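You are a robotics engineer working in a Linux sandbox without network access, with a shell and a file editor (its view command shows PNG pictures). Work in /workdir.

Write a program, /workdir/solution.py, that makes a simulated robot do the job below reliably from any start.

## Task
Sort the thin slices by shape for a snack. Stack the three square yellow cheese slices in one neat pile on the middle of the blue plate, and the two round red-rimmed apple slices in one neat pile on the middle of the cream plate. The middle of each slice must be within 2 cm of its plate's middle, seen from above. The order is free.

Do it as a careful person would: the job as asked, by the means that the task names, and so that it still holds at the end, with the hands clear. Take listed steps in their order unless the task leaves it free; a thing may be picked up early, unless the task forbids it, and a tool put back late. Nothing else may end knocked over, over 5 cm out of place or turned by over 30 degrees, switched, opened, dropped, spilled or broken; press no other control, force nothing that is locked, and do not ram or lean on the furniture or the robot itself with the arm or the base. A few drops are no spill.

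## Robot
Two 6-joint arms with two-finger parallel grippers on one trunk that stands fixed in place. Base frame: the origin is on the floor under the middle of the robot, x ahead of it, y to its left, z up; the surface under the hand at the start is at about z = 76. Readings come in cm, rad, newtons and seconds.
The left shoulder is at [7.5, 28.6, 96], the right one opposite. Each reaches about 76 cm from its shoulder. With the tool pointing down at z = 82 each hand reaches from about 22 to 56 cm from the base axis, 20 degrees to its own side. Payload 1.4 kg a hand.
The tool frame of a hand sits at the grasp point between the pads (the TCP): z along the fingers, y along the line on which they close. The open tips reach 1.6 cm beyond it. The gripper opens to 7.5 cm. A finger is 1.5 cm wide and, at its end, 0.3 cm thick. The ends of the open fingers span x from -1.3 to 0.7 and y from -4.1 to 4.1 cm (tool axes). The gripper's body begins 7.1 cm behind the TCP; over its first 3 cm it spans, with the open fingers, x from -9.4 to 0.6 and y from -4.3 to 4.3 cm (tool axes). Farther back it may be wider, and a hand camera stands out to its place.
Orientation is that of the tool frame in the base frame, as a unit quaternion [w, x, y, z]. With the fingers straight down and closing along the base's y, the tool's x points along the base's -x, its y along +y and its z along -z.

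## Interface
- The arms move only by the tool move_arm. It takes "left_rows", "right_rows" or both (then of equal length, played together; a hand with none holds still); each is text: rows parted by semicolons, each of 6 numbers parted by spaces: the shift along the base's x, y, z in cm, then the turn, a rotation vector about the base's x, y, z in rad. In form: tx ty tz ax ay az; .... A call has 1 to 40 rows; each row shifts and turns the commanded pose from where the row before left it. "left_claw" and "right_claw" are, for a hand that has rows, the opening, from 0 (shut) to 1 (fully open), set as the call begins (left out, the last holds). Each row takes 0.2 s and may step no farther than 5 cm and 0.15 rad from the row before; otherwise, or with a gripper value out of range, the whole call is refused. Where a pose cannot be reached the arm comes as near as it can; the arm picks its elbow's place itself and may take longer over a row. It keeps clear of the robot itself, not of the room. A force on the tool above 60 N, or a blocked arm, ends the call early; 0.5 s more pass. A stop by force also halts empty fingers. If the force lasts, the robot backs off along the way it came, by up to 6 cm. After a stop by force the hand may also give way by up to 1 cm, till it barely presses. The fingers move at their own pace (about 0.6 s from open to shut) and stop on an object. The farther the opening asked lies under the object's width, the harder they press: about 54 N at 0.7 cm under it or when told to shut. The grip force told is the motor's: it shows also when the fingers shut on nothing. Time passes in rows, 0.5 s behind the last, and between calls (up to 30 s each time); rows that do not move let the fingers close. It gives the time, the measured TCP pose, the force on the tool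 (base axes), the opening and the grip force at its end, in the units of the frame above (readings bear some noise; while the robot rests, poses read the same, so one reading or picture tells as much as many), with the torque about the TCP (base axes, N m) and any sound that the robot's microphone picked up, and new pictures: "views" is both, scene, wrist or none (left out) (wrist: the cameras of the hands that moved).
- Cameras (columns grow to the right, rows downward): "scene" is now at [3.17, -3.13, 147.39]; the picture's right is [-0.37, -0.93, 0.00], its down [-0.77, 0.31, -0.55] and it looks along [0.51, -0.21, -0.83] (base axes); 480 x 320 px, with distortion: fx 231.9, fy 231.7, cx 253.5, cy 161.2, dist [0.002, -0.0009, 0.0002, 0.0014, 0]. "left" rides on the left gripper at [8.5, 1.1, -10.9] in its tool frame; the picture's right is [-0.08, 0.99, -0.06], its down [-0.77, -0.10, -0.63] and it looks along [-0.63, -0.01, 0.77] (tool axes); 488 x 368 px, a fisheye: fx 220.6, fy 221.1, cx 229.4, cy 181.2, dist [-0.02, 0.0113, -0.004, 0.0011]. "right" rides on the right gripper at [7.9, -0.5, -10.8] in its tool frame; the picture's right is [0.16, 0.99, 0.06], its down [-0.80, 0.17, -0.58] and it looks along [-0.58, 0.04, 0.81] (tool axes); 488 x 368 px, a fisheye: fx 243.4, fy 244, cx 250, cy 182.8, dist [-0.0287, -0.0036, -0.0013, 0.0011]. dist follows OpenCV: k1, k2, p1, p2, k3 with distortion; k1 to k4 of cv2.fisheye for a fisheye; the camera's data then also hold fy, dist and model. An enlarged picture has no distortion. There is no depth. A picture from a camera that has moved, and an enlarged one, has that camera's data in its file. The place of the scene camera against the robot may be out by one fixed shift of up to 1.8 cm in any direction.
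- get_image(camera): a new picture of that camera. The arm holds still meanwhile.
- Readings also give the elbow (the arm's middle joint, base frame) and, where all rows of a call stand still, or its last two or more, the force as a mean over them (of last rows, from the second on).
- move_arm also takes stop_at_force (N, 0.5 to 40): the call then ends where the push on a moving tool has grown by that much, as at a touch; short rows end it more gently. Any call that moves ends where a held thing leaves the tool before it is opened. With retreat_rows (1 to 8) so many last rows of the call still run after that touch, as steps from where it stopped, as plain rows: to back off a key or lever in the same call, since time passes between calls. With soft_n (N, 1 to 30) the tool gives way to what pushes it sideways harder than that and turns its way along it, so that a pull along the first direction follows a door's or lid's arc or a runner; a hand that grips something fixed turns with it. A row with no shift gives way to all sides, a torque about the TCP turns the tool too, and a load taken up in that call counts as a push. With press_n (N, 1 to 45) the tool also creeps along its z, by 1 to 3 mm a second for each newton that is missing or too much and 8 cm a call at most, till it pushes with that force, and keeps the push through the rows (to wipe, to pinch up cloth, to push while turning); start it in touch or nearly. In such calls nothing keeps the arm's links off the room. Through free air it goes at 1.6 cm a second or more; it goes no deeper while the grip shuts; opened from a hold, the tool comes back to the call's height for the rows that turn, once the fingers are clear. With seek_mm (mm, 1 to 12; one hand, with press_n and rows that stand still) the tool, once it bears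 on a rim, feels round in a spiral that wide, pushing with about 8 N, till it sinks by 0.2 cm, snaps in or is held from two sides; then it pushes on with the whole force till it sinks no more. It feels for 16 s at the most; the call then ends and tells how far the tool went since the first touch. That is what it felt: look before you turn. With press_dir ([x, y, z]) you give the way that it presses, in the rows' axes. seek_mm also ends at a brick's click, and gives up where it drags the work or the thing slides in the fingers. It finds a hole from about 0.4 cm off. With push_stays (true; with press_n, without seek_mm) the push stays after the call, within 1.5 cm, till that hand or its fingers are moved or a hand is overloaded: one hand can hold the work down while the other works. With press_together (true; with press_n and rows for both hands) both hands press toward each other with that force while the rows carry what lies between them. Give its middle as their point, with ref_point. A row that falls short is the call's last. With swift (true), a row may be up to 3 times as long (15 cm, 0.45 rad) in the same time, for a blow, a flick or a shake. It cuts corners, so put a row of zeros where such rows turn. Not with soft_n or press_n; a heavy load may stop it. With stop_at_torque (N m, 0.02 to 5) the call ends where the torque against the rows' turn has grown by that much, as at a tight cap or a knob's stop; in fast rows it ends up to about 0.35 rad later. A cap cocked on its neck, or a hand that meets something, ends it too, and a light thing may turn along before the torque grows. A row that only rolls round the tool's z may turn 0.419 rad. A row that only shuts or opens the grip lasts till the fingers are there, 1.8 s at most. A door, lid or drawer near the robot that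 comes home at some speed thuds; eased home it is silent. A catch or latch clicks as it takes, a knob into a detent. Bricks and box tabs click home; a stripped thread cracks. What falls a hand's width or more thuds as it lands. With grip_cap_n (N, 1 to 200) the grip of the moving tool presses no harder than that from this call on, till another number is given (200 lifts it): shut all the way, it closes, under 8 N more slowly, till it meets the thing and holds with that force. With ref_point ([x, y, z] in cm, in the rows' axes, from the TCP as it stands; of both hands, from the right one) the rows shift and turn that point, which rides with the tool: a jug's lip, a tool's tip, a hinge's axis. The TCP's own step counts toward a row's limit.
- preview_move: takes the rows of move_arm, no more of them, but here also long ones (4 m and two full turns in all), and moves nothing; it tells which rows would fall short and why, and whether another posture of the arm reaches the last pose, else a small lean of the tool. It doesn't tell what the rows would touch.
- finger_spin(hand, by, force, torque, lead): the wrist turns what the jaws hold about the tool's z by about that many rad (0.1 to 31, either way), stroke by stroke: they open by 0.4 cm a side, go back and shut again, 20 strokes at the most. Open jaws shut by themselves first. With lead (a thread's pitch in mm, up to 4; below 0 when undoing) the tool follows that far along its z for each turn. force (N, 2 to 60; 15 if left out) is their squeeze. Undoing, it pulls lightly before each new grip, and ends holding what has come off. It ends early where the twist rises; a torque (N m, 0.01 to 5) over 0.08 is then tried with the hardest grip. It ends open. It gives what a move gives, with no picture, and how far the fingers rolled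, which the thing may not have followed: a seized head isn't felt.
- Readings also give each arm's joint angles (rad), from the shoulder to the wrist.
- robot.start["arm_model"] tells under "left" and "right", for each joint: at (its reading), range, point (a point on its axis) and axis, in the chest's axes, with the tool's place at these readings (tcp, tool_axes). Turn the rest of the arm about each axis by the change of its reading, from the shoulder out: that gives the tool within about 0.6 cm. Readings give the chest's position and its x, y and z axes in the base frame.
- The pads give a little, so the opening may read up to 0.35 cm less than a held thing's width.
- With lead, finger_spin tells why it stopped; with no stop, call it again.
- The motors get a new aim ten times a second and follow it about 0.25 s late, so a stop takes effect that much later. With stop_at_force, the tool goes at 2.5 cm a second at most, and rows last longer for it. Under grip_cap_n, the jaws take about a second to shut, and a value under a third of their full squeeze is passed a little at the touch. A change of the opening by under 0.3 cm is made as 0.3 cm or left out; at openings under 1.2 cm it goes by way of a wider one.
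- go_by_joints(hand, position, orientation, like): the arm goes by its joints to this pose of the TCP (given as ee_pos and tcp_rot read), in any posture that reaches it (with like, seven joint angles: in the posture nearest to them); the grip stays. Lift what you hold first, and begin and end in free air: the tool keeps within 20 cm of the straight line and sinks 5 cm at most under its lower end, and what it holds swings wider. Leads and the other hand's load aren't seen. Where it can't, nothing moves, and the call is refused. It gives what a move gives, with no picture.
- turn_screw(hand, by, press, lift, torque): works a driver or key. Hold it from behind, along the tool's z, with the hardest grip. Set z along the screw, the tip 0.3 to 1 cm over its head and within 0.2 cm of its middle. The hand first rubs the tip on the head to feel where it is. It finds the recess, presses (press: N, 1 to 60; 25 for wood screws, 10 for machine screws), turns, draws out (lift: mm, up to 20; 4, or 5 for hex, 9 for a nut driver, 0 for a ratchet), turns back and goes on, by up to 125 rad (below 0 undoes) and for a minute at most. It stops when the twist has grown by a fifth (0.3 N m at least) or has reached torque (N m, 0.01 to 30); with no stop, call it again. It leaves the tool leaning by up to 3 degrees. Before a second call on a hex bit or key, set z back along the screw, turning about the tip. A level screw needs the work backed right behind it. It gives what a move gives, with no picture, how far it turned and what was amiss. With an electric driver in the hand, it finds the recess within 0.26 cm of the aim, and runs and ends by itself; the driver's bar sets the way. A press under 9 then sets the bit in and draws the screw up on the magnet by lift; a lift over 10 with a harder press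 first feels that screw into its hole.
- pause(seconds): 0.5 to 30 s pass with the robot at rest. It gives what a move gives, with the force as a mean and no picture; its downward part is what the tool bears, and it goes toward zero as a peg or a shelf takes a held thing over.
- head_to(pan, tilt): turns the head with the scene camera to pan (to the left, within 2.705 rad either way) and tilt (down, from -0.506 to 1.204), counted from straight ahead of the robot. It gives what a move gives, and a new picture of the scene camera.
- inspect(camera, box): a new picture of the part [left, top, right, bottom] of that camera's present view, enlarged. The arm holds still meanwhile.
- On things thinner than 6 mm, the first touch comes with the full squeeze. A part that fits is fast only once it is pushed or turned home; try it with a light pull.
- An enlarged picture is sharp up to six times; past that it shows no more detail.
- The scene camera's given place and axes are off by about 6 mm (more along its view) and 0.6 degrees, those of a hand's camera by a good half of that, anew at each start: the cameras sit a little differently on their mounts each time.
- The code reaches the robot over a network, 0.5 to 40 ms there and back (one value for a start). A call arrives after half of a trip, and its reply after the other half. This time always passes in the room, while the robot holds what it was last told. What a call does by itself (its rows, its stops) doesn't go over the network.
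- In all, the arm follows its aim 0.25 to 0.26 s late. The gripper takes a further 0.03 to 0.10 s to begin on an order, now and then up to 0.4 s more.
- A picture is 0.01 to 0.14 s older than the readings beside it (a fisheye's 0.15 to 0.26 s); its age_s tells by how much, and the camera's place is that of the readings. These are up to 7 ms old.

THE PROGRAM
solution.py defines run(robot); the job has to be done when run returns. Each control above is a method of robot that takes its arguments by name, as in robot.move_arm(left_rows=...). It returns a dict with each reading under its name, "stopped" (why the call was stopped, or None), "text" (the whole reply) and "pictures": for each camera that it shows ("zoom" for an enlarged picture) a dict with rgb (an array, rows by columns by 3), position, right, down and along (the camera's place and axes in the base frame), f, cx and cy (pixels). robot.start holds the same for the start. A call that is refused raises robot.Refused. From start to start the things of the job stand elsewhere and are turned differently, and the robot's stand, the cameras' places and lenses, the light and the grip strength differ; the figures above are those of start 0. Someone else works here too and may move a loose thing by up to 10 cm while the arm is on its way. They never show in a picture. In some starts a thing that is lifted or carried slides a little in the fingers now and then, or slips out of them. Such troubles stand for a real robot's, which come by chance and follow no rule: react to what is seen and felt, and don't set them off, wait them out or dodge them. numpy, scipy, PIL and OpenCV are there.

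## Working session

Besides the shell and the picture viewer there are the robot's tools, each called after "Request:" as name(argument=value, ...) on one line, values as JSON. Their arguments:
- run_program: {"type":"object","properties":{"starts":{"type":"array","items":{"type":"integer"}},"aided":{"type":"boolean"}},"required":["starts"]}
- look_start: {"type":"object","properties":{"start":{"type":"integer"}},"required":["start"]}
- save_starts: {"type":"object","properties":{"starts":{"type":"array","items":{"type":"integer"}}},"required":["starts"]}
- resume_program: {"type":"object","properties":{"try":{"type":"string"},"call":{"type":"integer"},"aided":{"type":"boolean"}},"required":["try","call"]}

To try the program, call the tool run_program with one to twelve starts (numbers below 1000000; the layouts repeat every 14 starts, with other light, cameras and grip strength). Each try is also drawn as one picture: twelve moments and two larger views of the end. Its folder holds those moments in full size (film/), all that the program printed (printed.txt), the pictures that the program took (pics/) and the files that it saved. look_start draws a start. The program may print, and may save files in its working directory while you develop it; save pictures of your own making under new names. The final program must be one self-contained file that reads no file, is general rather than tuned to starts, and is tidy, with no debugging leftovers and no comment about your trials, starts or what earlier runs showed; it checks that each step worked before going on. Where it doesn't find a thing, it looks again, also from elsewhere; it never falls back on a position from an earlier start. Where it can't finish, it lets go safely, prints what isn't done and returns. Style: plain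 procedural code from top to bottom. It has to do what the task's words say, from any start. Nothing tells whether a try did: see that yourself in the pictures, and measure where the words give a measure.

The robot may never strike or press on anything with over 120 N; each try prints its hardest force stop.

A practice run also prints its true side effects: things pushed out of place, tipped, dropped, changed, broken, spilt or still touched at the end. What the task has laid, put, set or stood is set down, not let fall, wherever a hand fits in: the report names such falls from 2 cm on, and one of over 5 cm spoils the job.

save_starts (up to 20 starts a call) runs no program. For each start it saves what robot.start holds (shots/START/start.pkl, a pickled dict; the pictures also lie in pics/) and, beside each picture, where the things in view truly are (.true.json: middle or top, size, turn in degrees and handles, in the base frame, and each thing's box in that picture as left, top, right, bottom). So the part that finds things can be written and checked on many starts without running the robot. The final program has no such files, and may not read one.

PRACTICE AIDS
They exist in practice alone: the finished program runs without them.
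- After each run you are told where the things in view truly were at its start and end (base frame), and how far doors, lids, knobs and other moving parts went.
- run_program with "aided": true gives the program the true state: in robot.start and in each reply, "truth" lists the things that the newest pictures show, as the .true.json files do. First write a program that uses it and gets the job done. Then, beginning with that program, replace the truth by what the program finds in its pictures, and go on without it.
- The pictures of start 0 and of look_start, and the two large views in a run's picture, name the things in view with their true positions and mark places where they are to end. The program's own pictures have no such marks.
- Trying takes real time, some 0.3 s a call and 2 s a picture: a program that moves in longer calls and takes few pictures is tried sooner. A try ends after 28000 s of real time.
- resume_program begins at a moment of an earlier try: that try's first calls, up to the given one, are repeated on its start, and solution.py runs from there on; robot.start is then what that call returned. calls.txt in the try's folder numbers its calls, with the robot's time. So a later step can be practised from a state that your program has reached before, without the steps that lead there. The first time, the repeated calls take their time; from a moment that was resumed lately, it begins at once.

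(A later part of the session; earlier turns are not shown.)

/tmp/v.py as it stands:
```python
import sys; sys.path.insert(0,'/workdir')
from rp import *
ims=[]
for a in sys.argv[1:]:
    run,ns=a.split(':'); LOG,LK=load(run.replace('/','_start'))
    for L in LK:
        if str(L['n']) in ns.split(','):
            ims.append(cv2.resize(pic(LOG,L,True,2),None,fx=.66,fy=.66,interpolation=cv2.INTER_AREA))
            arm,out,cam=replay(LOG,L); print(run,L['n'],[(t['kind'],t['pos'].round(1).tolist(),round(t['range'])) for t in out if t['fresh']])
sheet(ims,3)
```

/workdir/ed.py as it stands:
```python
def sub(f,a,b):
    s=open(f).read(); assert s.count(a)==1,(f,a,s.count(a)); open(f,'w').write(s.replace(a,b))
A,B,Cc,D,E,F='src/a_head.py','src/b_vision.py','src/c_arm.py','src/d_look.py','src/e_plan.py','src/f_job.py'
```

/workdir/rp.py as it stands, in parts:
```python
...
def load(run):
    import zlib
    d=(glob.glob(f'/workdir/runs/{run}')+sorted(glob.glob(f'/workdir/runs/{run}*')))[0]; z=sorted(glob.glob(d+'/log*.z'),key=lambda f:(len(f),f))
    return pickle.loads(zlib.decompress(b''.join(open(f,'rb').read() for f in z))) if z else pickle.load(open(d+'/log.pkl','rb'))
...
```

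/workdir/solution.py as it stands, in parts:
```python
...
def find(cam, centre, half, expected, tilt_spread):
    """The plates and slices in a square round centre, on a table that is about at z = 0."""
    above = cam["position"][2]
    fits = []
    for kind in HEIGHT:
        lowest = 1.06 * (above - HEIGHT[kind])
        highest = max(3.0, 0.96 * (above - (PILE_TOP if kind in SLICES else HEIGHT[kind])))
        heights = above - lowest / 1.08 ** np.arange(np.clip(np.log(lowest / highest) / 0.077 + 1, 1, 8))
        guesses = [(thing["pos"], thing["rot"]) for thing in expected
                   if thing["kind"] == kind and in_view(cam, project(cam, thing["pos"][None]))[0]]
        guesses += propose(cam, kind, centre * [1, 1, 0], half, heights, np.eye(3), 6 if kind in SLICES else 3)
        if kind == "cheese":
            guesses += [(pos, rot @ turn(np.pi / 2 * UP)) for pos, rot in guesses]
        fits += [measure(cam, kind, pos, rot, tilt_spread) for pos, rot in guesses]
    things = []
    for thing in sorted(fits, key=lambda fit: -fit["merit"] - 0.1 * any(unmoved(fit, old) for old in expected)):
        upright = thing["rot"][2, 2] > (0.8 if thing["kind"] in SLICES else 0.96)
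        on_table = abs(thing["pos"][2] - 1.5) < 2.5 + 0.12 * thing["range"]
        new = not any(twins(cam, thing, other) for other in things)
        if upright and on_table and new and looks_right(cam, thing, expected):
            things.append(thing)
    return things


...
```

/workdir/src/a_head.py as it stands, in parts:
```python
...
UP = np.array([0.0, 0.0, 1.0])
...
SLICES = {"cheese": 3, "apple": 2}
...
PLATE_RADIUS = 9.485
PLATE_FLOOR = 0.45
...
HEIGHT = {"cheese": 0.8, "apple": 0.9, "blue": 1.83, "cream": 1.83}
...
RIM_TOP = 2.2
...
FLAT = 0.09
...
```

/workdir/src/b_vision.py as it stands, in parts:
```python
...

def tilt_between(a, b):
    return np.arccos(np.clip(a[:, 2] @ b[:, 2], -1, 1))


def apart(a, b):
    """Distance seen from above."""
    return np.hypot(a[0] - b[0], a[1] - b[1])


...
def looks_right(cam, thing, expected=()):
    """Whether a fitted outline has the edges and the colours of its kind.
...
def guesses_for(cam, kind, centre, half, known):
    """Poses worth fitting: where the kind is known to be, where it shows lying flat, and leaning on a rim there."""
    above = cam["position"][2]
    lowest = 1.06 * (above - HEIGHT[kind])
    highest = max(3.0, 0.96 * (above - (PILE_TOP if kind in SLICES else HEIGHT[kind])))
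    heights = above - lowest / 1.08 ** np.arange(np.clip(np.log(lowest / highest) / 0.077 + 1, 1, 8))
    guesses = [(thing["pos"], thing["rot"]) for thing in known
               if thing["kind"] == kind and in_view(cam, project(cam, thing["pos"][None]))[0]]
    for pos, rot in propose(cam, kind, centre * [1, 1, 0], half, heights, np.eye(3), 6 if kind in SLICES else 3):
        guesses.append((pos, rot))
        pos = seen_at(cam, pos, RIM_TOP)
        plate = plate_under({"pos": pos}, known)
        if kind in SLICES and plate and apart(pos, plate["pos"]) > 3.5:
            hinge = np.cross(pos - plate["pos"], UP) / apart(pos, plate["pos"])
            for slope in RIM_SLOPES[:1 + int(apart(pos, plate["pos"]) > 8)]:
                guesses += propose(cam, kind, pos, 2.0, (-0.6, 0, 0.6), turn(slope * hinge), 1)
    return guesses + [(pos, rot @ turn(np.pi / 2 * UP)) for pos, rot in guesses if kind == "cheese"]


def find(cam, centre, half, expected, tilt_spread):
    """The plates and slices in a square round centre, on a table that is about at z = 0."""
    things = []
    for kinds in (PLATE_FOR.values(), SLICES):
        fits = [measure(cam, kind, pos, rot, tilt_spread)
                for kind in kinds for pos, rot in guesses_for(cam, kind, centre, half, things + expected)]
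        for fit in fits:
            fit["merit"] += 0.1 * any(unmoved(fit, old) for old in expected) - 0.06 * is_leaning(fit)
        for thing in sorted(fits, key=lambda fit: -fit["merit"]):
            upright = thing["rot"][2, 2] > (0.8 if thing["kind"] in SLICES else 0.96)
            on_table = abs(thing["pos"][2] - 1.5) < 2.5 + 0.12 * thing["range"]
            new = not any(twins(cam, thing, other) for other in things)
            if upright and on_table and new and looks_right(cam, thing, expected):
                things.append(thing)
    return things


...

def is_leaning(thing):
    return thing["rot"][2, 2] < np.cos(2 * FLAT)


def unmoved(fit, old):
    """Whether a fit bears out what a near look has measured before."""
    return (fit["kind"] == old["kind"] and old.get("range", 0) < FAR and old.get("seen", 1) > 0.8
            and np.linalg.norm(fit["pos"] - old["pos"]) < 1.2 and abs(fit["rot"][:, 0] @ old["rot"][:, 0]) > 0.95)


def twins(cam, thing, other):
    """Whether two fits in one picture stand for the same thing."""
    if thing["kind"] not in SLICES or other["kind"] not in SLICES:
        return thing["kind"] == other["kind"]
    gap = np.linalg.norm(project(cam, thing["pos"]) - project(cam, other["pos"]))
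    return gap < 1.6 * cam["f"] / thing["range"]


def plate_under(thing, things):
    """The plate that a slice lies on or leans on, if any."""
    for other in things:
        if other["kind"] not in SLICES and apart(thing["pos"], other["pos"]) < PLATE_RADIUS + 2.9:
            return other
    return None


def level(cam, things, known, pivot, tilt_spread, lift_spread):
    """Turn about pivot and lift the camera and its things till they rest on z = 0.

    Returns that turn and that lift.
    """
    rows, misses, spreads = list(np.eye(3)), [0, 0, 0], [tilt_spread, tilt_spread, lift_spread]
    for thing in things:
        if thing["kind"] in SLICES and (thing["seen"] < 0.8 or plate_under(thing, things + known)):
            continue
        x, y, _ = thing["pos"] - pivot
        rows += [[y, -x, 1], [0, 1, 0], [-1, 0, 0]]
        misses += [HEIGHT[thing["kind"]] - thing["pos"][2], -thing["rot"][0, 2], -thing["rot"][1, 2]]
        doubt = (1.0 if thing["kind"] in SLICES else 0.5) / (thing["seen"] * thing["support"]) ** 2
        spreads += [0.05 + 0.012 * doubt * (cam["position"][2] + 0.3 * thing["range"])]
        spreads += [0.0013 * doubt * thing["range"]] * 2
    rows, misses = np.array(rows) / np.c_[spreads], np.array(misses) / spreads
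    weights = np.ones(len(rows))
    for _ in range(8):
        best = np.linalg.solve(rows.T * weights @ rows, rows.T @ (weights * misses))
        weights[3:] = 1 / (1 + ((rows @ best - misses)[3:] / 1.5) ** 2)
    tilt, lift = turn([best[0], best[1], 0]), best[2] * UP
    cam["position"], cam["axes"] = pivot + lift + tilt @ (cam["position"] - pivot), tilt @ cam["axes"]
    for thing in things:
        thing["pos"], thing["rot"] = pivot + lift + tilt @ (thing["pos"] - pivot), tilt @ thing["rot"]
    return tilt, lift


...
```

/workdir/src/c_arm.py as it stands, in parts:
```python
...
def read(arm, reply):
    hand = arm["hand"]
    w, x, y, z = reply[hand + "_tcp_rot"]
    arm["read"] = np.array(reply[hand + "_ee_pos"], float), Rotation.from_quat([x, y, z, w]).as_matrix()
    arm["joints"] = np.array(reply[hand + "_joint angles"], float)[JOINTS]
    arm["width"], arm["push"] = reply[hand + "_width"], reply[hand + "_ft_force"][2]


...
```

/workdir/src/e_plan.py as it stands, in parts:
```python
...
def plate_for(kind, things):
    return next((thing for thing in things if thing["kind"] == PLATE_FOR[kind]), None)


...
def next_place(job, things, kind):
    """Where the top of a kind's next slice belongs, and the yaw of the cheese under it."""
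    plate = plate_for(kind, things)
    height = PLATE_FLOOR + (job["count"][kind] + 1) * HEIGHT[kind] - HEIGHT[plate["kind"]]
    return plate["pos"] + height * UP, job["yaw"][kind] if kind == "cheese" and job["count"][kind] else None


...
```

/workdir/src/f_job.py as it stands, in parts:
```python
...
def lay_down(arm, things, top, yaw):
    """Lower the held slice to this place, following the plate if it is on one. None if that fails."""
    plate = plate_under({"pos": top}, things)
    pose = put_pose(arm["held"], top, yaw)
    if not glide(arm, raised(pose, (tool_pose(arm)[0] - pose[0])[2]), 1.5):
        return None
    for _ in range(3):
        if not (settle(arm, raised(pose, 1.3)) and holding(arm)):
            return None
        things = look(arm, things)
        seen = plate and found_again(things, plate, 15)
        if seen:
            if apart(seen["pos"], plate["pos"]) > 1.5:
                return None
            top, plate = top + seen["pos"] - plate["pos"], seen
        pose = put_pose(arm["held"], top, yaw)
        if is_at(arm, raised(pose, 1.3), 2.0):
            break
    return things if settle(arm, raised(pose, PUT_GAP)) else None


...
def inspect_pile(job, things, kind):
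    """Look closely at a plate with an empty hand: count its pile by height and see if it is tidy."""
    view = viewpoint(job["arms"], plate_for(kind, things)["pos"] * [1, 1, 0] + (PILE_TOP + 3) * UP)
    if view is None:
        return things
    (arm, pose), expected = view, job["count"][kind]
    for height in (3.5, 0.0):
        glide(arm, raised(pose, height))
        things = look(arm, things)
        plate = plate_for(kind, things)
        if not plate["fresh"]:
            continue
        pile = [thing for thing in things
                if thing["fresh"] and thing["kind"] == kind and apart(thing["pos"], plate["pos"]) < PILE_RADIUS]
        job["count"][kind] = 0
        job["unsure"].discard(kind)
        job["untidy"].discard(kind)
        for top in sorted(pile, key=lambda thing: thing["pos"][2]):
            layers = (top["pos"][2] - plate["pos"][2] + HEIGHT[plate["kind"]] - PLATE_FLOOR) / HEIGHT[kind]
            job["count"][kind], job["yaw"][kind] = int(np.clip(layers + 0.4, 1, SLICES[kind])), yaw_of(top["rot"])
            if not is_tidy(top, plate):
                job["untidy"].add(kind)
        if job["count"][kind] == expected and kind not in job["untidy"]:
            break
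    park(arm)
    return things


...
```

View /workdir/o2.png

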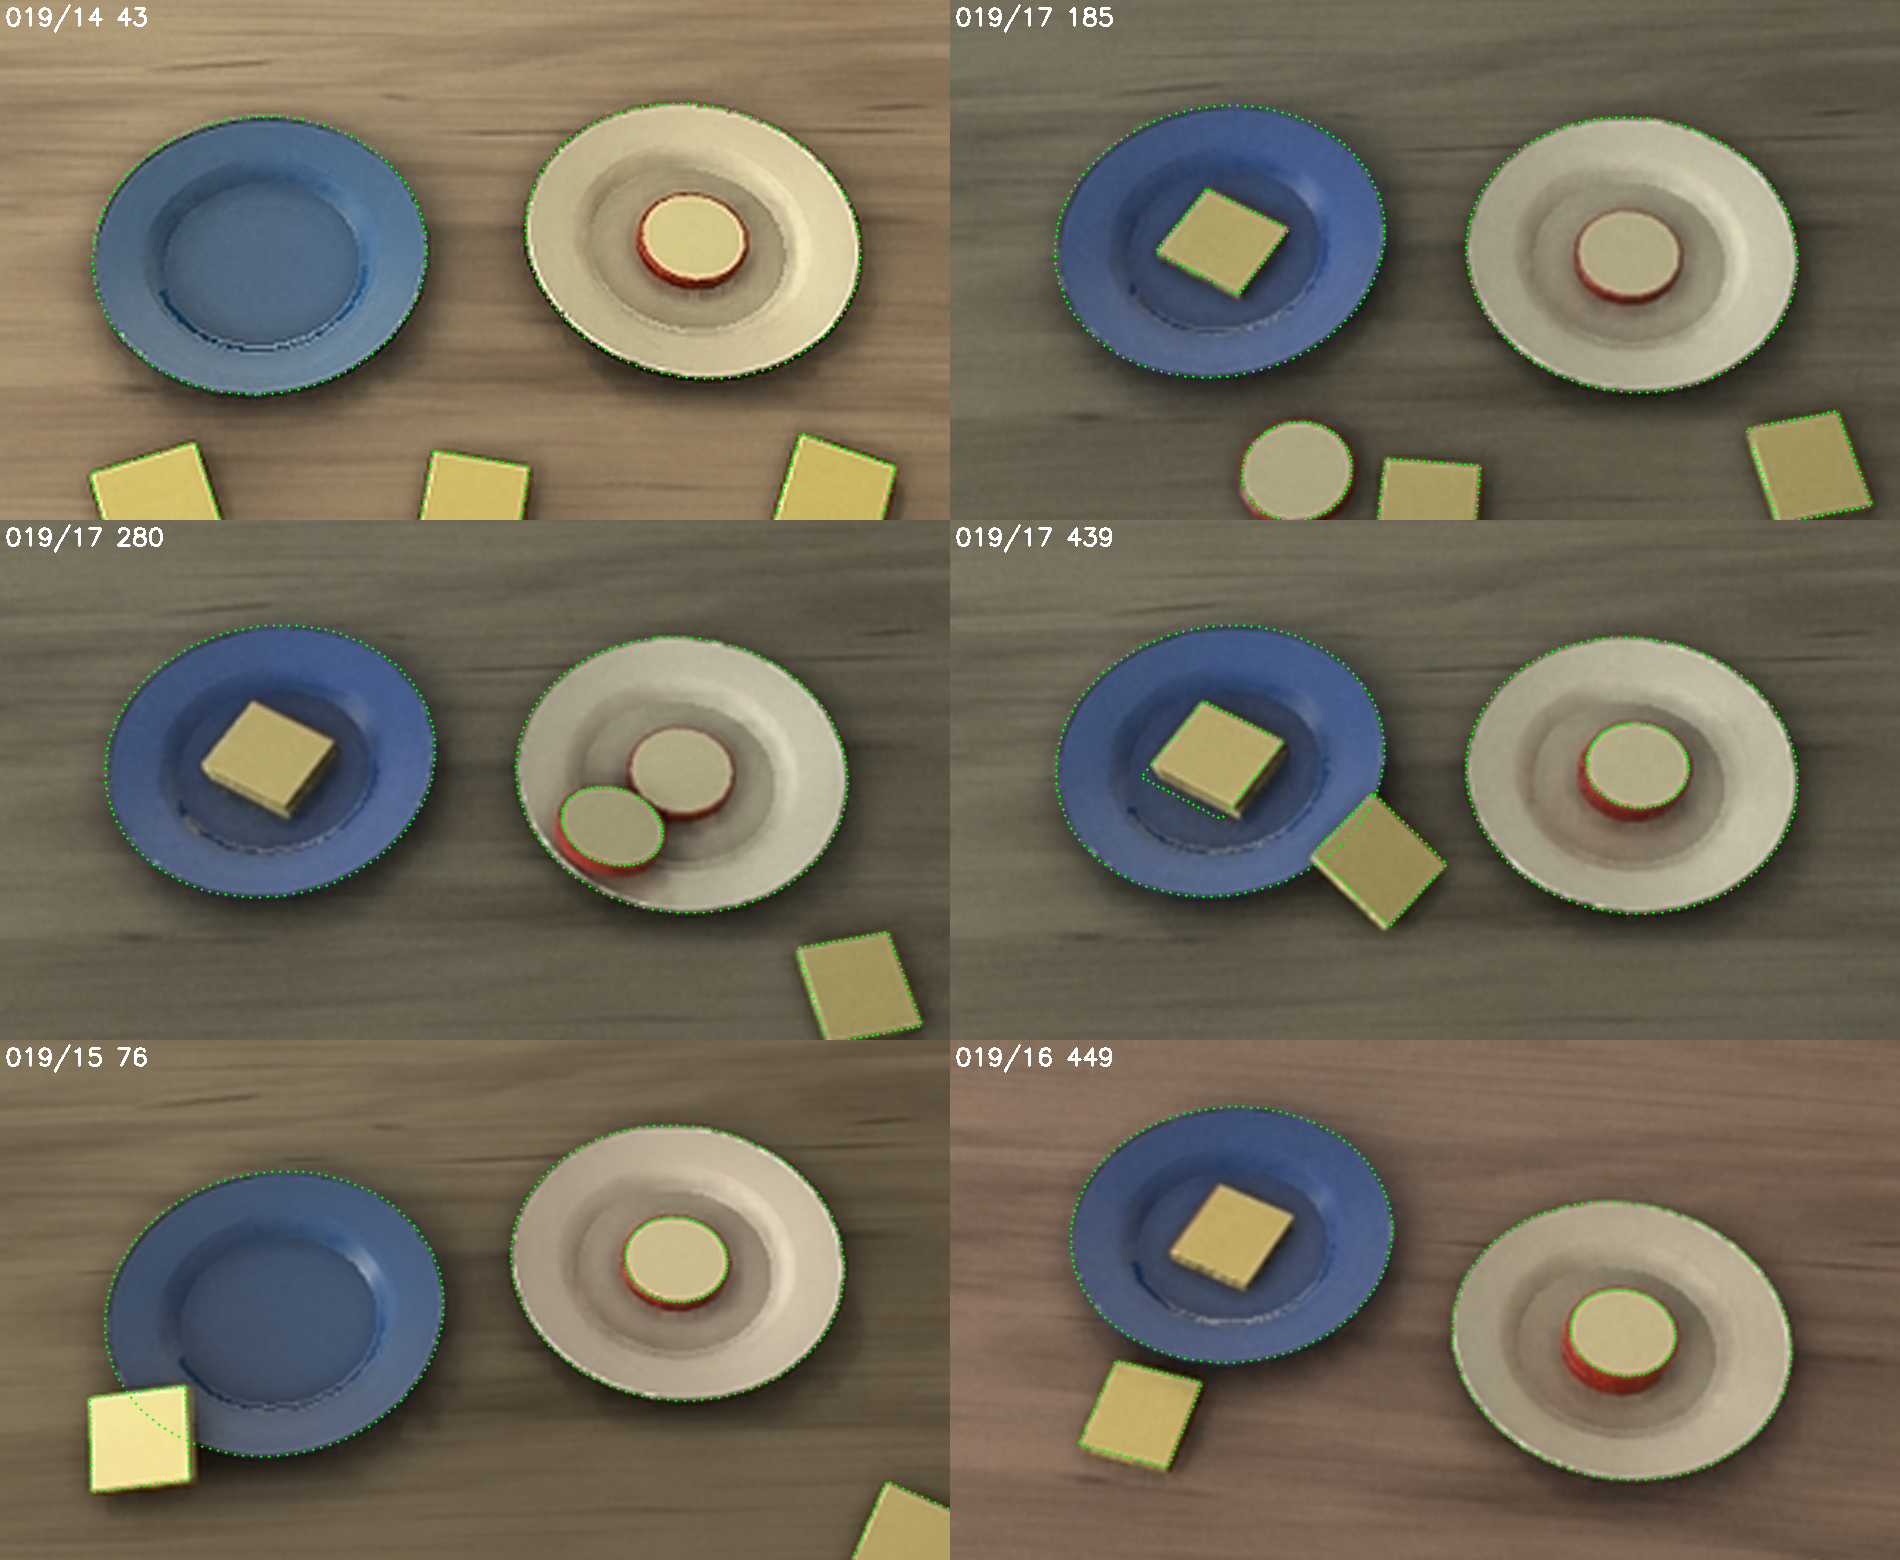

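View /workdir/o.png

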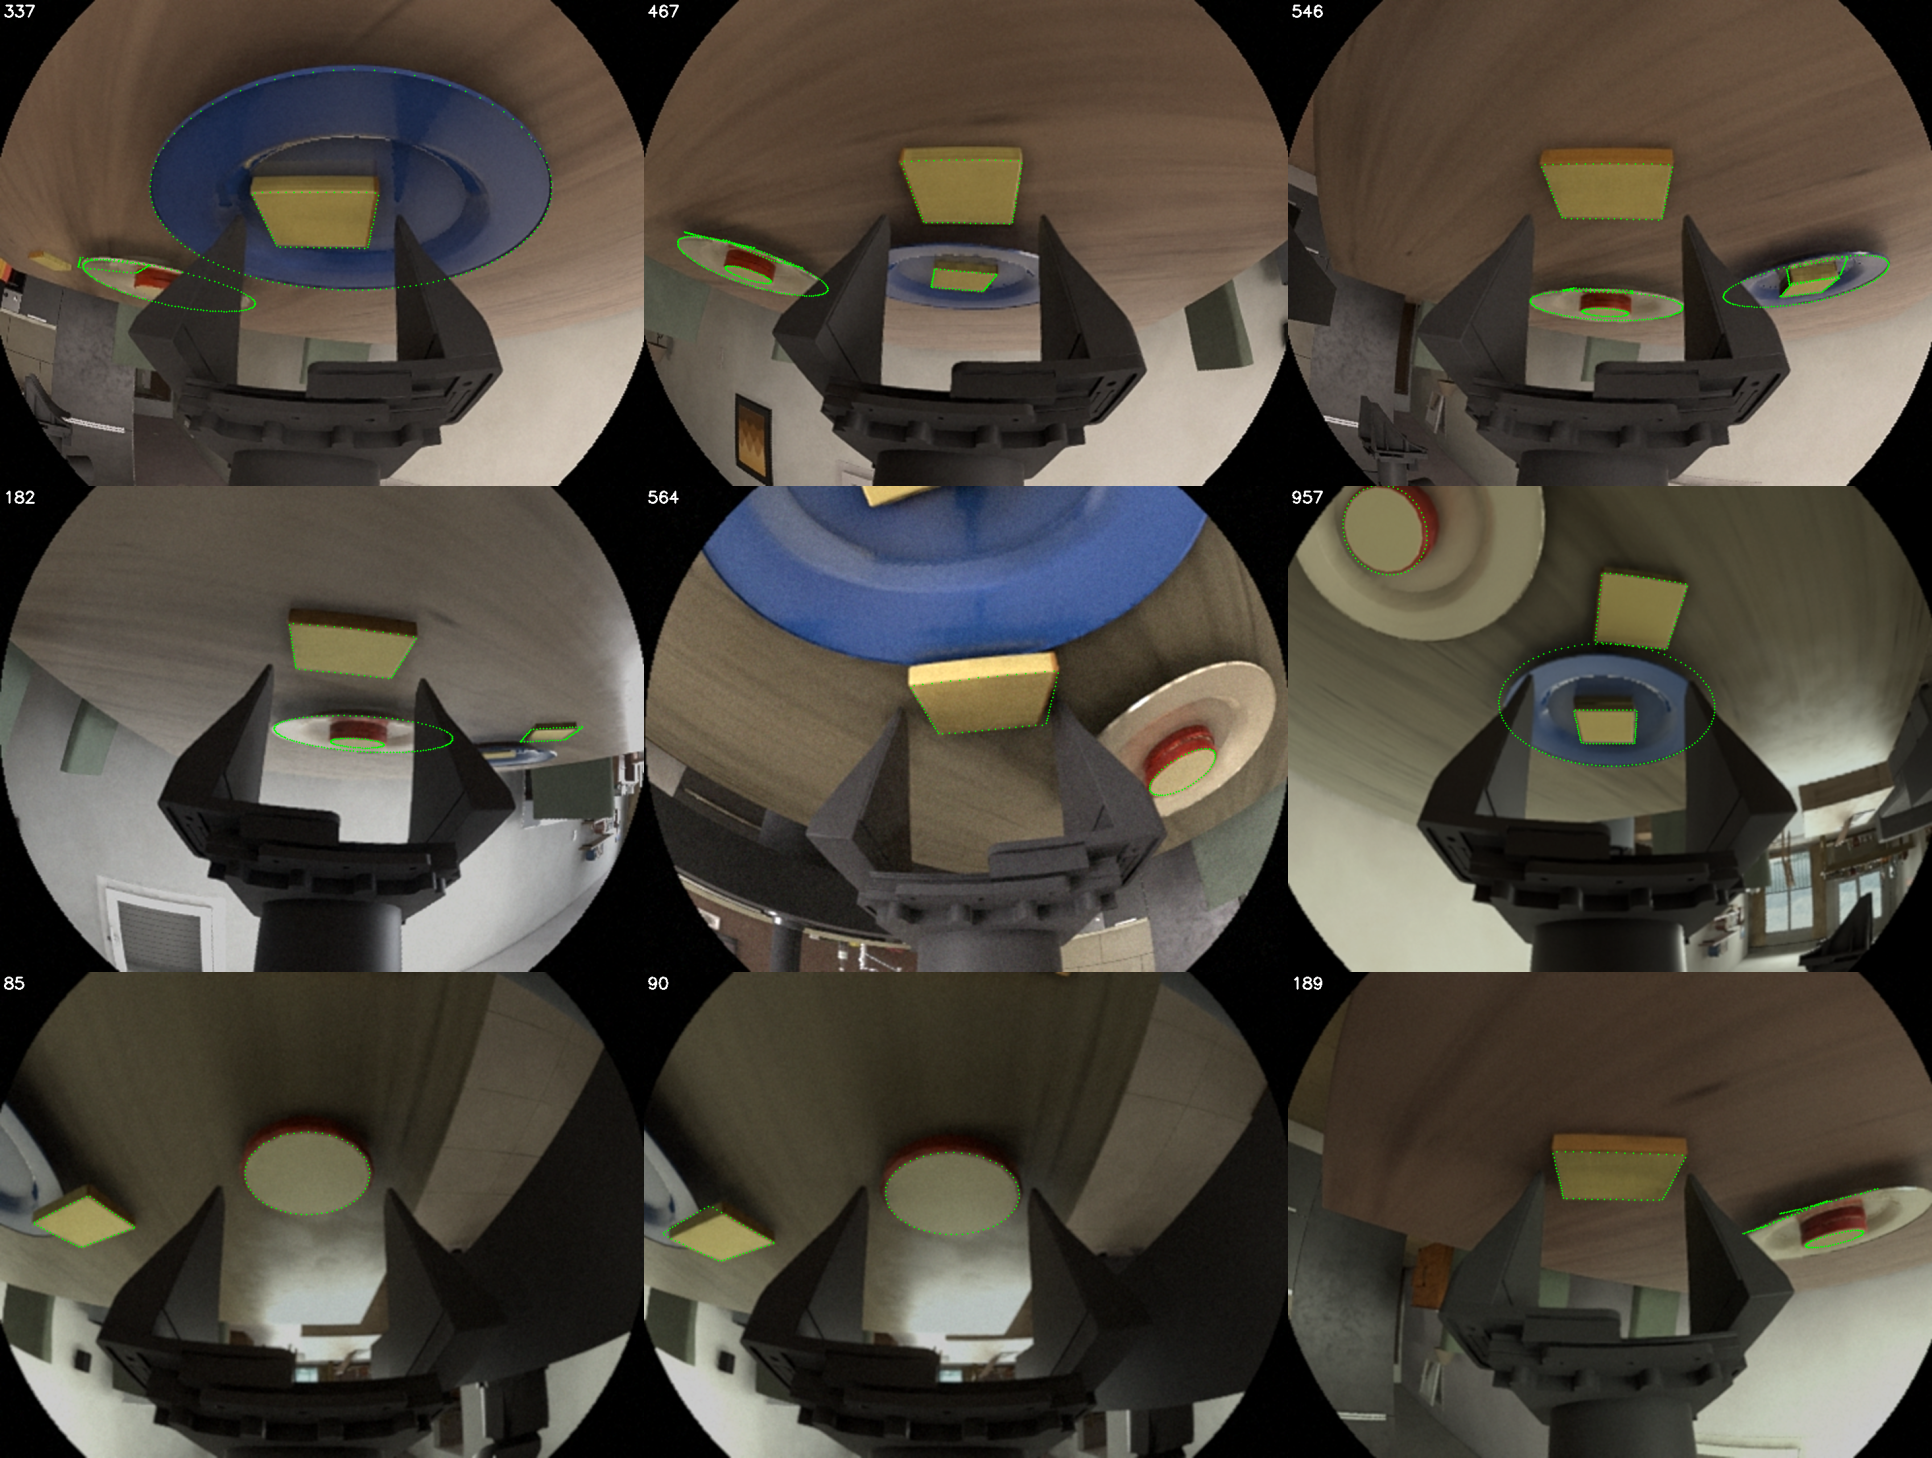

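```bash
cd /workdir && python3 - <<'E'
from ed import *
sub(B,'''    """Poses worth fitting: where the kind is known to be, where it shows lying flat, and leaning on a rim there."""''',
'''    """Poses worth fitting: where the kind is known or shows lying flat; on a plate also piled or leaning."""''')
sub(B,'''        plate = plate_under({"pos": pos}, known)
        if kind in SLICES and plate and apart(pos, plate["pos"]) > 3.5:
''','''        plate = plate_at(pos, known, 3.2) if kind in SLICES else None
        if plate and apart(pos, plate["pos"]) < 3.5:
            guesses += [(pile_top(plate, kind, n + 1), rot) for n in range(SLICES[kind])]
        elif plate and above - RIM_TOP > 0.7 * apart(pos, cam["position"]):
''')
sub(B,'''        for fit in fits:
            fit["merit"] += 0.1 * any(unmoved(fit, old) for old in expected) - 0.06 * is_leaning(fit)
        for thing in sorted(fits, key=lambda fit: -fit["merit"]):
''','''        for thing in sorted(fits, key=lambda fit: -fit["merit"] - 0.1 * any(unmoved(fit, old) for old in expected)):
''')
sub(B,'''            new = not any(twins(cam, thing, other) for other in things)
            if upright and on_table and new and looks_right(cam, thing, expected):
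''','''            facing = (cam["position"] - thing["pos"]) @ thing["rot"][:, 2] > 0.2 * thing["range"]
            new = not any(twins(cam, thing, other) for other in things)
            if upright and on_table and facing and new and looks_right(cam, thing, expected):
''')
s=open(B).read(); i=s.index('def is_leaning'); j=s.index('def unmoved'); s=s[:i]+s[j:]
i=s.index('def plate_under'); j=s.index('def level(')
s=s[:i]+'''def plate_at(point, things, margin):
    return next((thing for thing in things
                 if thing["kind"] not in SLICES and apart(point, thing["pos"]) < PLATE_RADIUS + margin), None)


def plate_under(thing, things):
    """The plate that a slice lies on or leans on, if any."""
    return plate_at(thing["pos"], things, 1.5 if thing["rot"][2, 2] > np.cos(2 * FLAT) else 3.2)


def pile_top(plate, kind, count):
    return plate["pos"] + (PLATE_FLOOR + count * HEIGHT[kind] - HEIGHT[plate["kind"]]) * UP


'''+s[j:]
open(B,'w').write(s)
sub(F,'plate_under({"pos": top}, things)','plate_at(top, things, 0)')
sub(E,'''    plate = plate_for(kind, things)
    height = PLATE_FLOOR + (job["count"][kind] + 1) * HEIGHT[kind] - HEIGHT[plate["kind"]]
    return plate["pos"] + height * UP, job["yaw"][kind] if kind == "cheese" and job["count"][kind] else None
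''','''    count = job["count"][kind]
    return pile_top(plate_for(kind, things), kind, count + 1), job["yaw"][kind] if kind == "cheese" and count else None
''')
sub(F,'''(top["pos"][2] - plate["pos"][2] + HEIGHT[plate["kind"]] - PLATE_FLOOR) / HEIGHT[kind]''','''(top["pos"] - pile_top(plate, kind, 0))[2] / HEIGHT[kind]''')
sub(B,'''def tilt_between(a, b):
    return np.arccos(np.clip(a[:, 2] @ b[:, 2], -1, 1))


''','')
E
grep -c tilt_between src/*.py; time OMP_NUM_THREADS=1 python3 ev.py 019 018
```

```text
src/a_head.py:0
src/b_vision.py:0
src/c_arm.py:0
src/d_look.py:0
src/e_plan.py:0
src/f_job.py:0
('hand', 'false', 'cheese') 8 019/16:546(0.84) 019/16:553(0.88) 019/17:118(0.78) 018/11:161(0.78) 018/13:99(0.97) 018/8:43(0.92) 018/8:56(0.85) 018/8:59(0.91)
     out 018/8:56(-0.69)
('hand', 'ok', 'apple') 113 mean -0.01 sd 0.09 min -0.69 max 0.16
     out 019/14:95(-0.37) 019/14:99(-0.43)
('hand', 'ok', 'apple-lean') 18 mean -0.10 sd 0.13 min -0.43 max 0.05
     out 
('hand', 'ok', 'apple-pile') 36 mean -0.09 sd 0.06 min -0.24 max 0.06
     out 
('hand', 'ok', 'blue') 61 mean 0.02 sd 0.04 min -0.09 max 0.09
     out 019/16:533(-0.36) 019/17:957(-0.54) 019/17:965(-0.54) 019/17:971(-0.52) 018/9:168(-0.65)
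('hand', 'ok', 'cheese') 202 mean -0.02 sd 0.11 min -0.65 max 0.27
     out 019/17:448(-0.37) 019/17:924(0.58)
('hand', 'ok', 'cheese-lean') 22 mean 0.01 sd 0.21 min -0.37 max 0.58
     out 018/12:214(0.59) 018/13:171(0.71) 018/9:332(0.71)
('hand', 'ok', 'cheese-pile') 40 mean 0.16 sd 0.17 min -0.07 max 0.71
     out 
('hand', 'ok', 'cream') 60 mean -0.03 sd 0.03 min -0.10 max 0.03
('hand', 'tilt', 'cheese') 3 019/15:85(-11.63) 019/15:90(-10.05) 019/15:94(-9.61)
('hand', 'yaw', 'cheese') 7 019/14:99(0.62) 019/15:85(0.23) 019/15:90(0.29) 019/15:94(0.38) 019/17:564(-0.36) 018/11:280(-0.09) 018/11:294(0.09)
('head', 'miss', 'apple') 1 019/14:88(2.20)
('head', 'miss', 'cheese') 5 019/17:79(0.80) 019/17:187(0.80) 019/17:236(0.80) 019/17:336(0.80) 019/17:388(0.80)
('head', 'ok', 'apple') 77 mean 0.00 sd 0.00 min -0.00 max 0.00
('head', 'ok', 'apple-lean') 14 mean 0.11 sd 0.24 min -0.20 max 0.40
('head', 'ok', 'apple-pile') 125 mean 0.21 sd 0.45 min -1.40 max 0.80
('head', 'ok', 'blue') 147 mean 0.00 sd 0.00 min 0.00 max 0.00
('head', 'ok', 'cheese') 230 mean -0.00 sd 0.00 min -0.00 max 0.00
('head', 'ok', 'cheese-lean') 21 mean -0.10 sd 0.46 min -1.10 max 0.30
('head', 'ok', 'cheese-pile') 88 mean 0.27 sd 0.62 min -2.10 max 0.90
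('head', 'ok', 'cream') 150 mean 0.00 sd 0.00 min 0.00 max 0.00
('head', 'tilt', 'apple') 3 019/16:83(-9.00) 019/16:87(-9.00) 019/16:89(-9.00)
('head', 'yaw', 'cheese') 9 019/16:455(-0.00) 018/12:104(0.00) 018/6:4(0.00) 018/6:19(0.00) 018/6:66(0.00) 018/6:105(0.00) 018/6:147(0.00) 018/6:190(0.00) 018/6:232(0.00)
('held', 'ok', 'apple') 87 mean 0.00 sd 0.00 min 0.00 max 0.00
('held', 'ok', 'cheese') 108 mean 0.00 sd 0.00 min 0.00 max 0.00
real	5m39.662s
user	10m30.295s
sys	0m1.302s
```

```bash
cd /workdir && grep -E "^ look (9[0-9][0-9])|SURVEY 9[0-9][0-9]" -A2 runs/019_start17/printed.txt | cut -c1-260 | head -60; python3 - <<'E'
from rp import *
LOG,LK=load('019_start17'); last=None
for i in range(425,1000):
    c=[(t['centre'],t['foot_top_z'],t['tilt'],t['yaw']) for t in LOG[i][2].get('truth',[]) if 'cheese' in t['name'] and t['centre'][1]<12]
    if c and c!=last: print(i,c); last=c
E
python3 /tmp/v.py 019/16:546,553 019/17:118,448,924,965 018/12:214 018/13:171 018/9:332
```

```text
 look 900 1698s l tip [25.71 12.33  8.85] hd -45 pt -0 off -75.69 skew [-1.17 -1.87] w 7.49 0.0N 
       ch(51.4,15.6,2.00 y60 t0 s0.97 v0.6 r36) bl(51.3,15.4,1.83 y0 t0 s0.99 v0.5 r37)
 look 904 1708s r tip [ 25.97 -12.2    9.09] hd 45 pt -0 off -75.94 skew [-0.02  2.51] w 7.46 0.1N 
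       ch(42.7,3.6,2.00 y138 t0 s1.00 v0.5 r42)
 look 908 1717s l tip [33.81 28.11  9.36] hd -0 pt -0 off -75.38 skew [-0.66 -2.32] w 7.49 0.0N 
       cr(49.7,-9.1,1.83 y0 t0 s1.00 v0.9 r49) ap(50.1,-9.9,2.00 y0 t0 s0.88 v1.0 r49)
 look 912 1724s r tip [ 33.83 -28.02   9.  ] hd -0 pt -0 off -75.94 skew [-0.02  2.51] w 7.46 0.0N 
       
 look 916 1734s l tip [46.07 12.02  9.31] hd -30 pt 15 off -75.48 skew [-1.36 -1.87] w 7.49 0.0N 
       ap(50.0,-9.3,2.00 y0 t0 s1.00 v0.8 r36) cr(50.0,-8.7,1.83 y0 t0 s1.00 v0.7 r35) ch(50.7,15.3,2.19 y60 t0 s1.00 v1.0 r22) bl(50.9,15.1,1.86 y0 t0 s0.97 v0.9 r23)
 look 920 1746s r tip [ 46.1  -12.25   9.44] hd 30 pt 10 off -75.91 skew [-0.25  2.59] w 7.46 0.1N 
       ap(50.1,-8.5,2.07 y0 t0 s1.00 v1.0 r24) cr(50.1,-8.3,1.83 y0 t0 s1.00 v0.9 r24)
DID search 921
--
 look 924 1758s l tip [42.28  3.28  8.64] hd 47 pt -14 off -75.51 skew [-0.98 -2.03] w 7.49 0.1N 
       ch(50.9,15.3,2.00 y60 t0 s1.00 v0.7 r28) ap(49.9,-9.3,2.15 y0 t0 s1.00 v1.0 r26) cr(49.9,-9.0,1.78 y0 t0 s1.00 v1.0 r26) ch(43.5,5.3,3.16 y52 t0 s0.83 v1.0 r21)
PLAN 0.3s ('left', 'ch(43.5,5.3,3.16 y52 t0 s0.83 v1.0 r21)', 'cost 4.9 hd 52 pitch -10 puthd 60', None)
--
 look 933 1768s l tip [43.13  4.68  3.88] hd 52 pt -10 off -75.77 skew [-1.32 -2.43] w 7.49 0.0N 
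       ap(50.1,-9.2,2.06 y0 t0 s1.00 v1.0 r22) cr(50.1,-8.9,1.74 y0 t0 s1.00 v0.6 r22) ch(50.6,14.7,2.00 y150 t0 s1.00 v0.5 r27) ch(43.7,5.2,3.07 y54 t0 s0.73 v1.0 r16)
 look 940 1776s l tip [43.28  4.56  2.3 ] hd 53 pt -10 off -75.85 skew [-1.66 -2.39] w 7.49 0.1N 
       ap(50.1,-9.4,2.00 y0 t0 s1.00 v0.7 r20) cr(50.0,-9.0,1.72 y0 t0 s1.00 v0.5 r20) ch(43.7,5.2,2.67 y54 t0 s0.77 v1.0 r15)
 look 942 1779s l tip [43.16  4.59  2.01] hd 54 pt -11 off -75.89 skew [-1.95 -2.23] w 7.49 0.0N 
       ap(50.1,-9.3,2.00 y0 t0 s1.00 v0.7 r20) cr(50.0,-8.9,1.71 y0 t0 s1.00 v0.5 r20) ch(43.6,5.2,2.53 y53 t0 s0.83 v1.0 r15)
 fingers 944 0.0 -> 0.03 0.0
--
SURVEY 954 ap(49.5,-9.7,2.00 y0 t0 s1.00 v1.0 r84) cr(49.4,-9.4,1.83 y0 t0 s1.00 v1.0 r83) ch(41.8,5.3,0.80 y51 t0 s0.98 v1.0 r78) bl(50.3,14.3,1.83 y0 t0 s1.00 v1.0 r84) ch(50.3,14.4,2.00 y61 t0 s0.98 v1.0 r80)
PLAN 0.5s ('right', 'ch(41.8,5.3,0.80 y51 t0 s0.98 v1.0 r78)', 'cost 4.4 hd 51 pitch 20 puthd 60', array([34. ,  0. ,  0.8]))
 look 957 1809s r tip [42.    4.79  6.81] hd 50 pt 19 off -76.89 skew [-2.08  2.64] w 7.46 0.1N 
       ch(41.6,7.0,0.26 y47 t0 s1.00 v1.0 r21) ch(50.1,15.0,2.00 y56 t0 s1.00 v1.0 r29) ap(47.8,-8.2,2.00 y0 t0 s1.00 v0.5 r22) bl(49.7,14.4,1.82 y0 t0 s0.78 v0.7 r28)
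PLAN 0.2s ('right', 'ch(41.6,7.0,0.26 y47 t0 s1.00 v1.0 r21)', 'cost -14.4 hd 47 pitch 25 puthd 60', array([34. ,  0. ,  0.8]))
--
 look 965 1819s r tip [41.42  6.78  1.2 ] hd 47 pt 25 off -76.89 skew [-2.08  2.64] w 7.46 0.1N 
       ch(41.7,6.9,0.26 y47 t0 s1.00 v1.0 r16) ch(50.4,15.2,1.65 y56 t0 s1.00 v1.0 r26)
 look 971 1826s r tip [41.67  6.78 -0.23] hd 47 pt 25 off -76.89 skew [-2.08  2.64] w 7.46 0.0N 
       ch(41.8,6.9,0.28 y47 t0 s1.00 v1.0 r15) ch(50.4,15.1,1.68 y56 t0 s1.00 v1.0 r25)
 fingers 973 0.0 -> 5.15 3.9
 look 974 1830s r tip [41.63  6.74 -0.33] hd 47 pt 25 off -76.89 skew [-2.08  2.64] w 5.15 4.1N ('held', array([0.31, 0.  , 1.28]), array([-0.13, -1.14]))
       ch(50.7,15.3,1.53 y55 t0 s1.00 v0.8 r26)
 look 979 1839s r tip [33.86 -0.11  4.76] hd 60 pt 25 off -76.21 skew [-2.73  1.15] w 5.15 4.1N ('held', array([0.31, 0.  , 1.28]), array([0.16, 0.19]))
       cr(49.0,-9.1,1.75 y0 t0 s1.00 v0.6 r24) ap(49.4,-9.3,2.00 y0 t0 s1.00 v0.7 r25) bl(51.3,14.5,1.83 y0 t0 s0.91 v0.7 r36)
 look 985 1848s r tip [34.02 -0.01  1.63] hd 60 pt 26 off -76.23 skew [-2.67  1.03] w 5.15 4.2N ('held', array([0.31, 0.  , 1.28]), array([-0.84, -0.99]))
       cr(48.9,-9.1,1.81 y0 t0 s1.00 v0.5 r22) ap(49.6,-9.2,2.00 y0 t0 s0.95 v0.6 r23) bl(51.0,14.6,1.83 y0 t0 s0.99 v0.6 r35)
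 fingers 990 1.0 -> 7.49 0.0
 look 993 1859s r tip [33.75 -0.42  6.29] hd 60 pt 25 off -76.26 skew [-2.63  0.88] w 7.49 0.1N 
       ch(34.2,-0.1,0.82 y61 t0 s1.00 v1.0 r19) ch(51.4,14.9,2.00 y56 t0 s1.00 v0.5 r37) ap(49.5,-9.4,2.00 y0 t0 s1.00 v0.8 r25) cr(49.1,-9.1,1.75 y0 t0 s1.00 v0.6 r25) bl(51.4,14.5,1.83 y0 t0 s0.91 v0.7 r37)
SURVEY 998 ap(49.5,-9.8,2.00 y0 t0 s1.00 v1.0 r84) cr(49.4,-9.4,1.83 y0 t0 s1.00 v1.0 r83) ch(34.1,-1.3,0.80 y65 t0 s1.00 v1.0 r75) bl(50.4,14.3,1.83 y0 t0 s0.99 v1.0 r84) ch(50.3,14.4,2.00 y61 t0 s0.98 v1.0 r81)
SURVEY 1004 ap(49.6,-9.6,2.00 y0 t0 s1.00 v1.0 r84) cr(49.5,-9.2,1.83 y0 t0 s1.00 v1.0 r83) bl(50.5,14.5,1.83 y0 t0 s1.00 v1.0 r84) ch(50.4,14.6,2.00 y60 t0 s1.00 v1.0 r81) ch(34.2,-1.3,0.80 y64 t0 s1.00 v1.0 r76)
INSPECT cheese
425 [([44.9, 5.7, 80.0], [79.6, 80.5], 1, -133.0)]
426 [([43.8, 5.5, 77.2], [75.7, 78.7], 24, -128.0)]
427 [([43.8, 5.5, 77.2], [75.7, 78.7], 23, -128.0)]
943 [([42.4, 5.7, 76.1], [75.7, 76.5], 0, -128.0)]
972 [([42.3, 5.8, 76.1], [75.7, 76.5], 0, -129.0)]
975 [([42.1, 5.5, 76.4], [75.9, 76.8], 1, -129.0)]
976 [([42.1, 5.7, 77.1], [76.7, 77.5], 1, -129.0)]
977 [([42.0, 5.5, 79.7], [79.3, 80.2], 1, -129.0)]
978 [([34.5, -0.9, 80.6], [80.2, 81.0], 0, -116.0)]
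980 [([34.5, -0.9, 80.6], [80.1, 81.0], 1, -116.0)]
981 [([34.4, -1.0, 78.3], [77.8, 78.8], 1, -115.0)]
982 [([34.3, -1.1, 77.6], [77.1, 78.0], 2, -116.0)]
983 [([34.7, -0.9, 77.5], [77.0, 78.0], 2, -116.0)]
986 [([34.5, -1.1, 76.7], [76.2, 77.2], 2, -116.0)]
987 [([34.6, -1.0, 76.6], [76.1, 77.1], 2, -116.0)]
988 [([34.7, -1.0, 76.5], [76.0, 77.0], 2, -116.0)]
989 [([34.7, -1.0, 76.1], [75.7, 76.5], 0, -115.0)]
019/16 546 [('cream', [50.4, -17.2, 1.8], 38), ('blue', [58.5, 5.4, 1.8], 34), ('cheese', [34.1, 1.5, 0.7], 15), ('cheese', [57.0, 5.9, 2.2], 34), ('cheese', [51.7, 7.7, 2.2], 31), ('apple', [50.7, -17.8, 2.2], 39)]
019/16 553 [('cheese', [51.6, 7.8, 2.2], 30)]
019/17 118 [('cream', [49.0, -9.3, 1.8], 25), ('cheese', [33.6, 3.0, 0.8], 23), ('cheese', [34.9, -17.4, 0.8], 14), ('apple', [36.4, 9.9, 0.9], 31), ('cheese', [16.5, 19.0, 0.8], 36)]
019/17 448 [('cream', [50.0, -8.3, 1.8], 33), ('blue', [51.4, 15.2, 1.8], 21), ('cheese', [50.9, 15.3, 2.3], 21), ('apple', [50.0, -8.6, 2.2], 34), ('cheese', [44.0, 5.6, 1.5], 22)]
019/17 924 [('cream', [49.8, -8.9, 1.8], 26), ('cheese', [50.9, 15.5, 2.2], 28), ('apple', [49.8, -9.3, 2.2], 26), ('cheese', [43.5, 5.5, 2.5], 22)]
019/17 965 [('cheese', [41.7, 6.9, 0.3], 16), ('cheese', [50.4, 15.2, 1.7], 26)]
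018/12 214 [('blue', [58.3, 3.7, 1.8], 18), ('cheese', [58.1, 3.1, 2.7], 17)]
018/13 171 [('blue', [47.0, 6.9, 1.8], 19), ('cheese', [46.8, 7.0, 2.8], 18)]
018/9 332 [('cream', [52.1, -3.2, 1.8], 30), ('blue', [53.4, 17.6, 1.9], 18), ('cheese', [52.8, 17.8, 2.8], 16), ('apple', [52.5, -3.2, 2.2], 30)]
```

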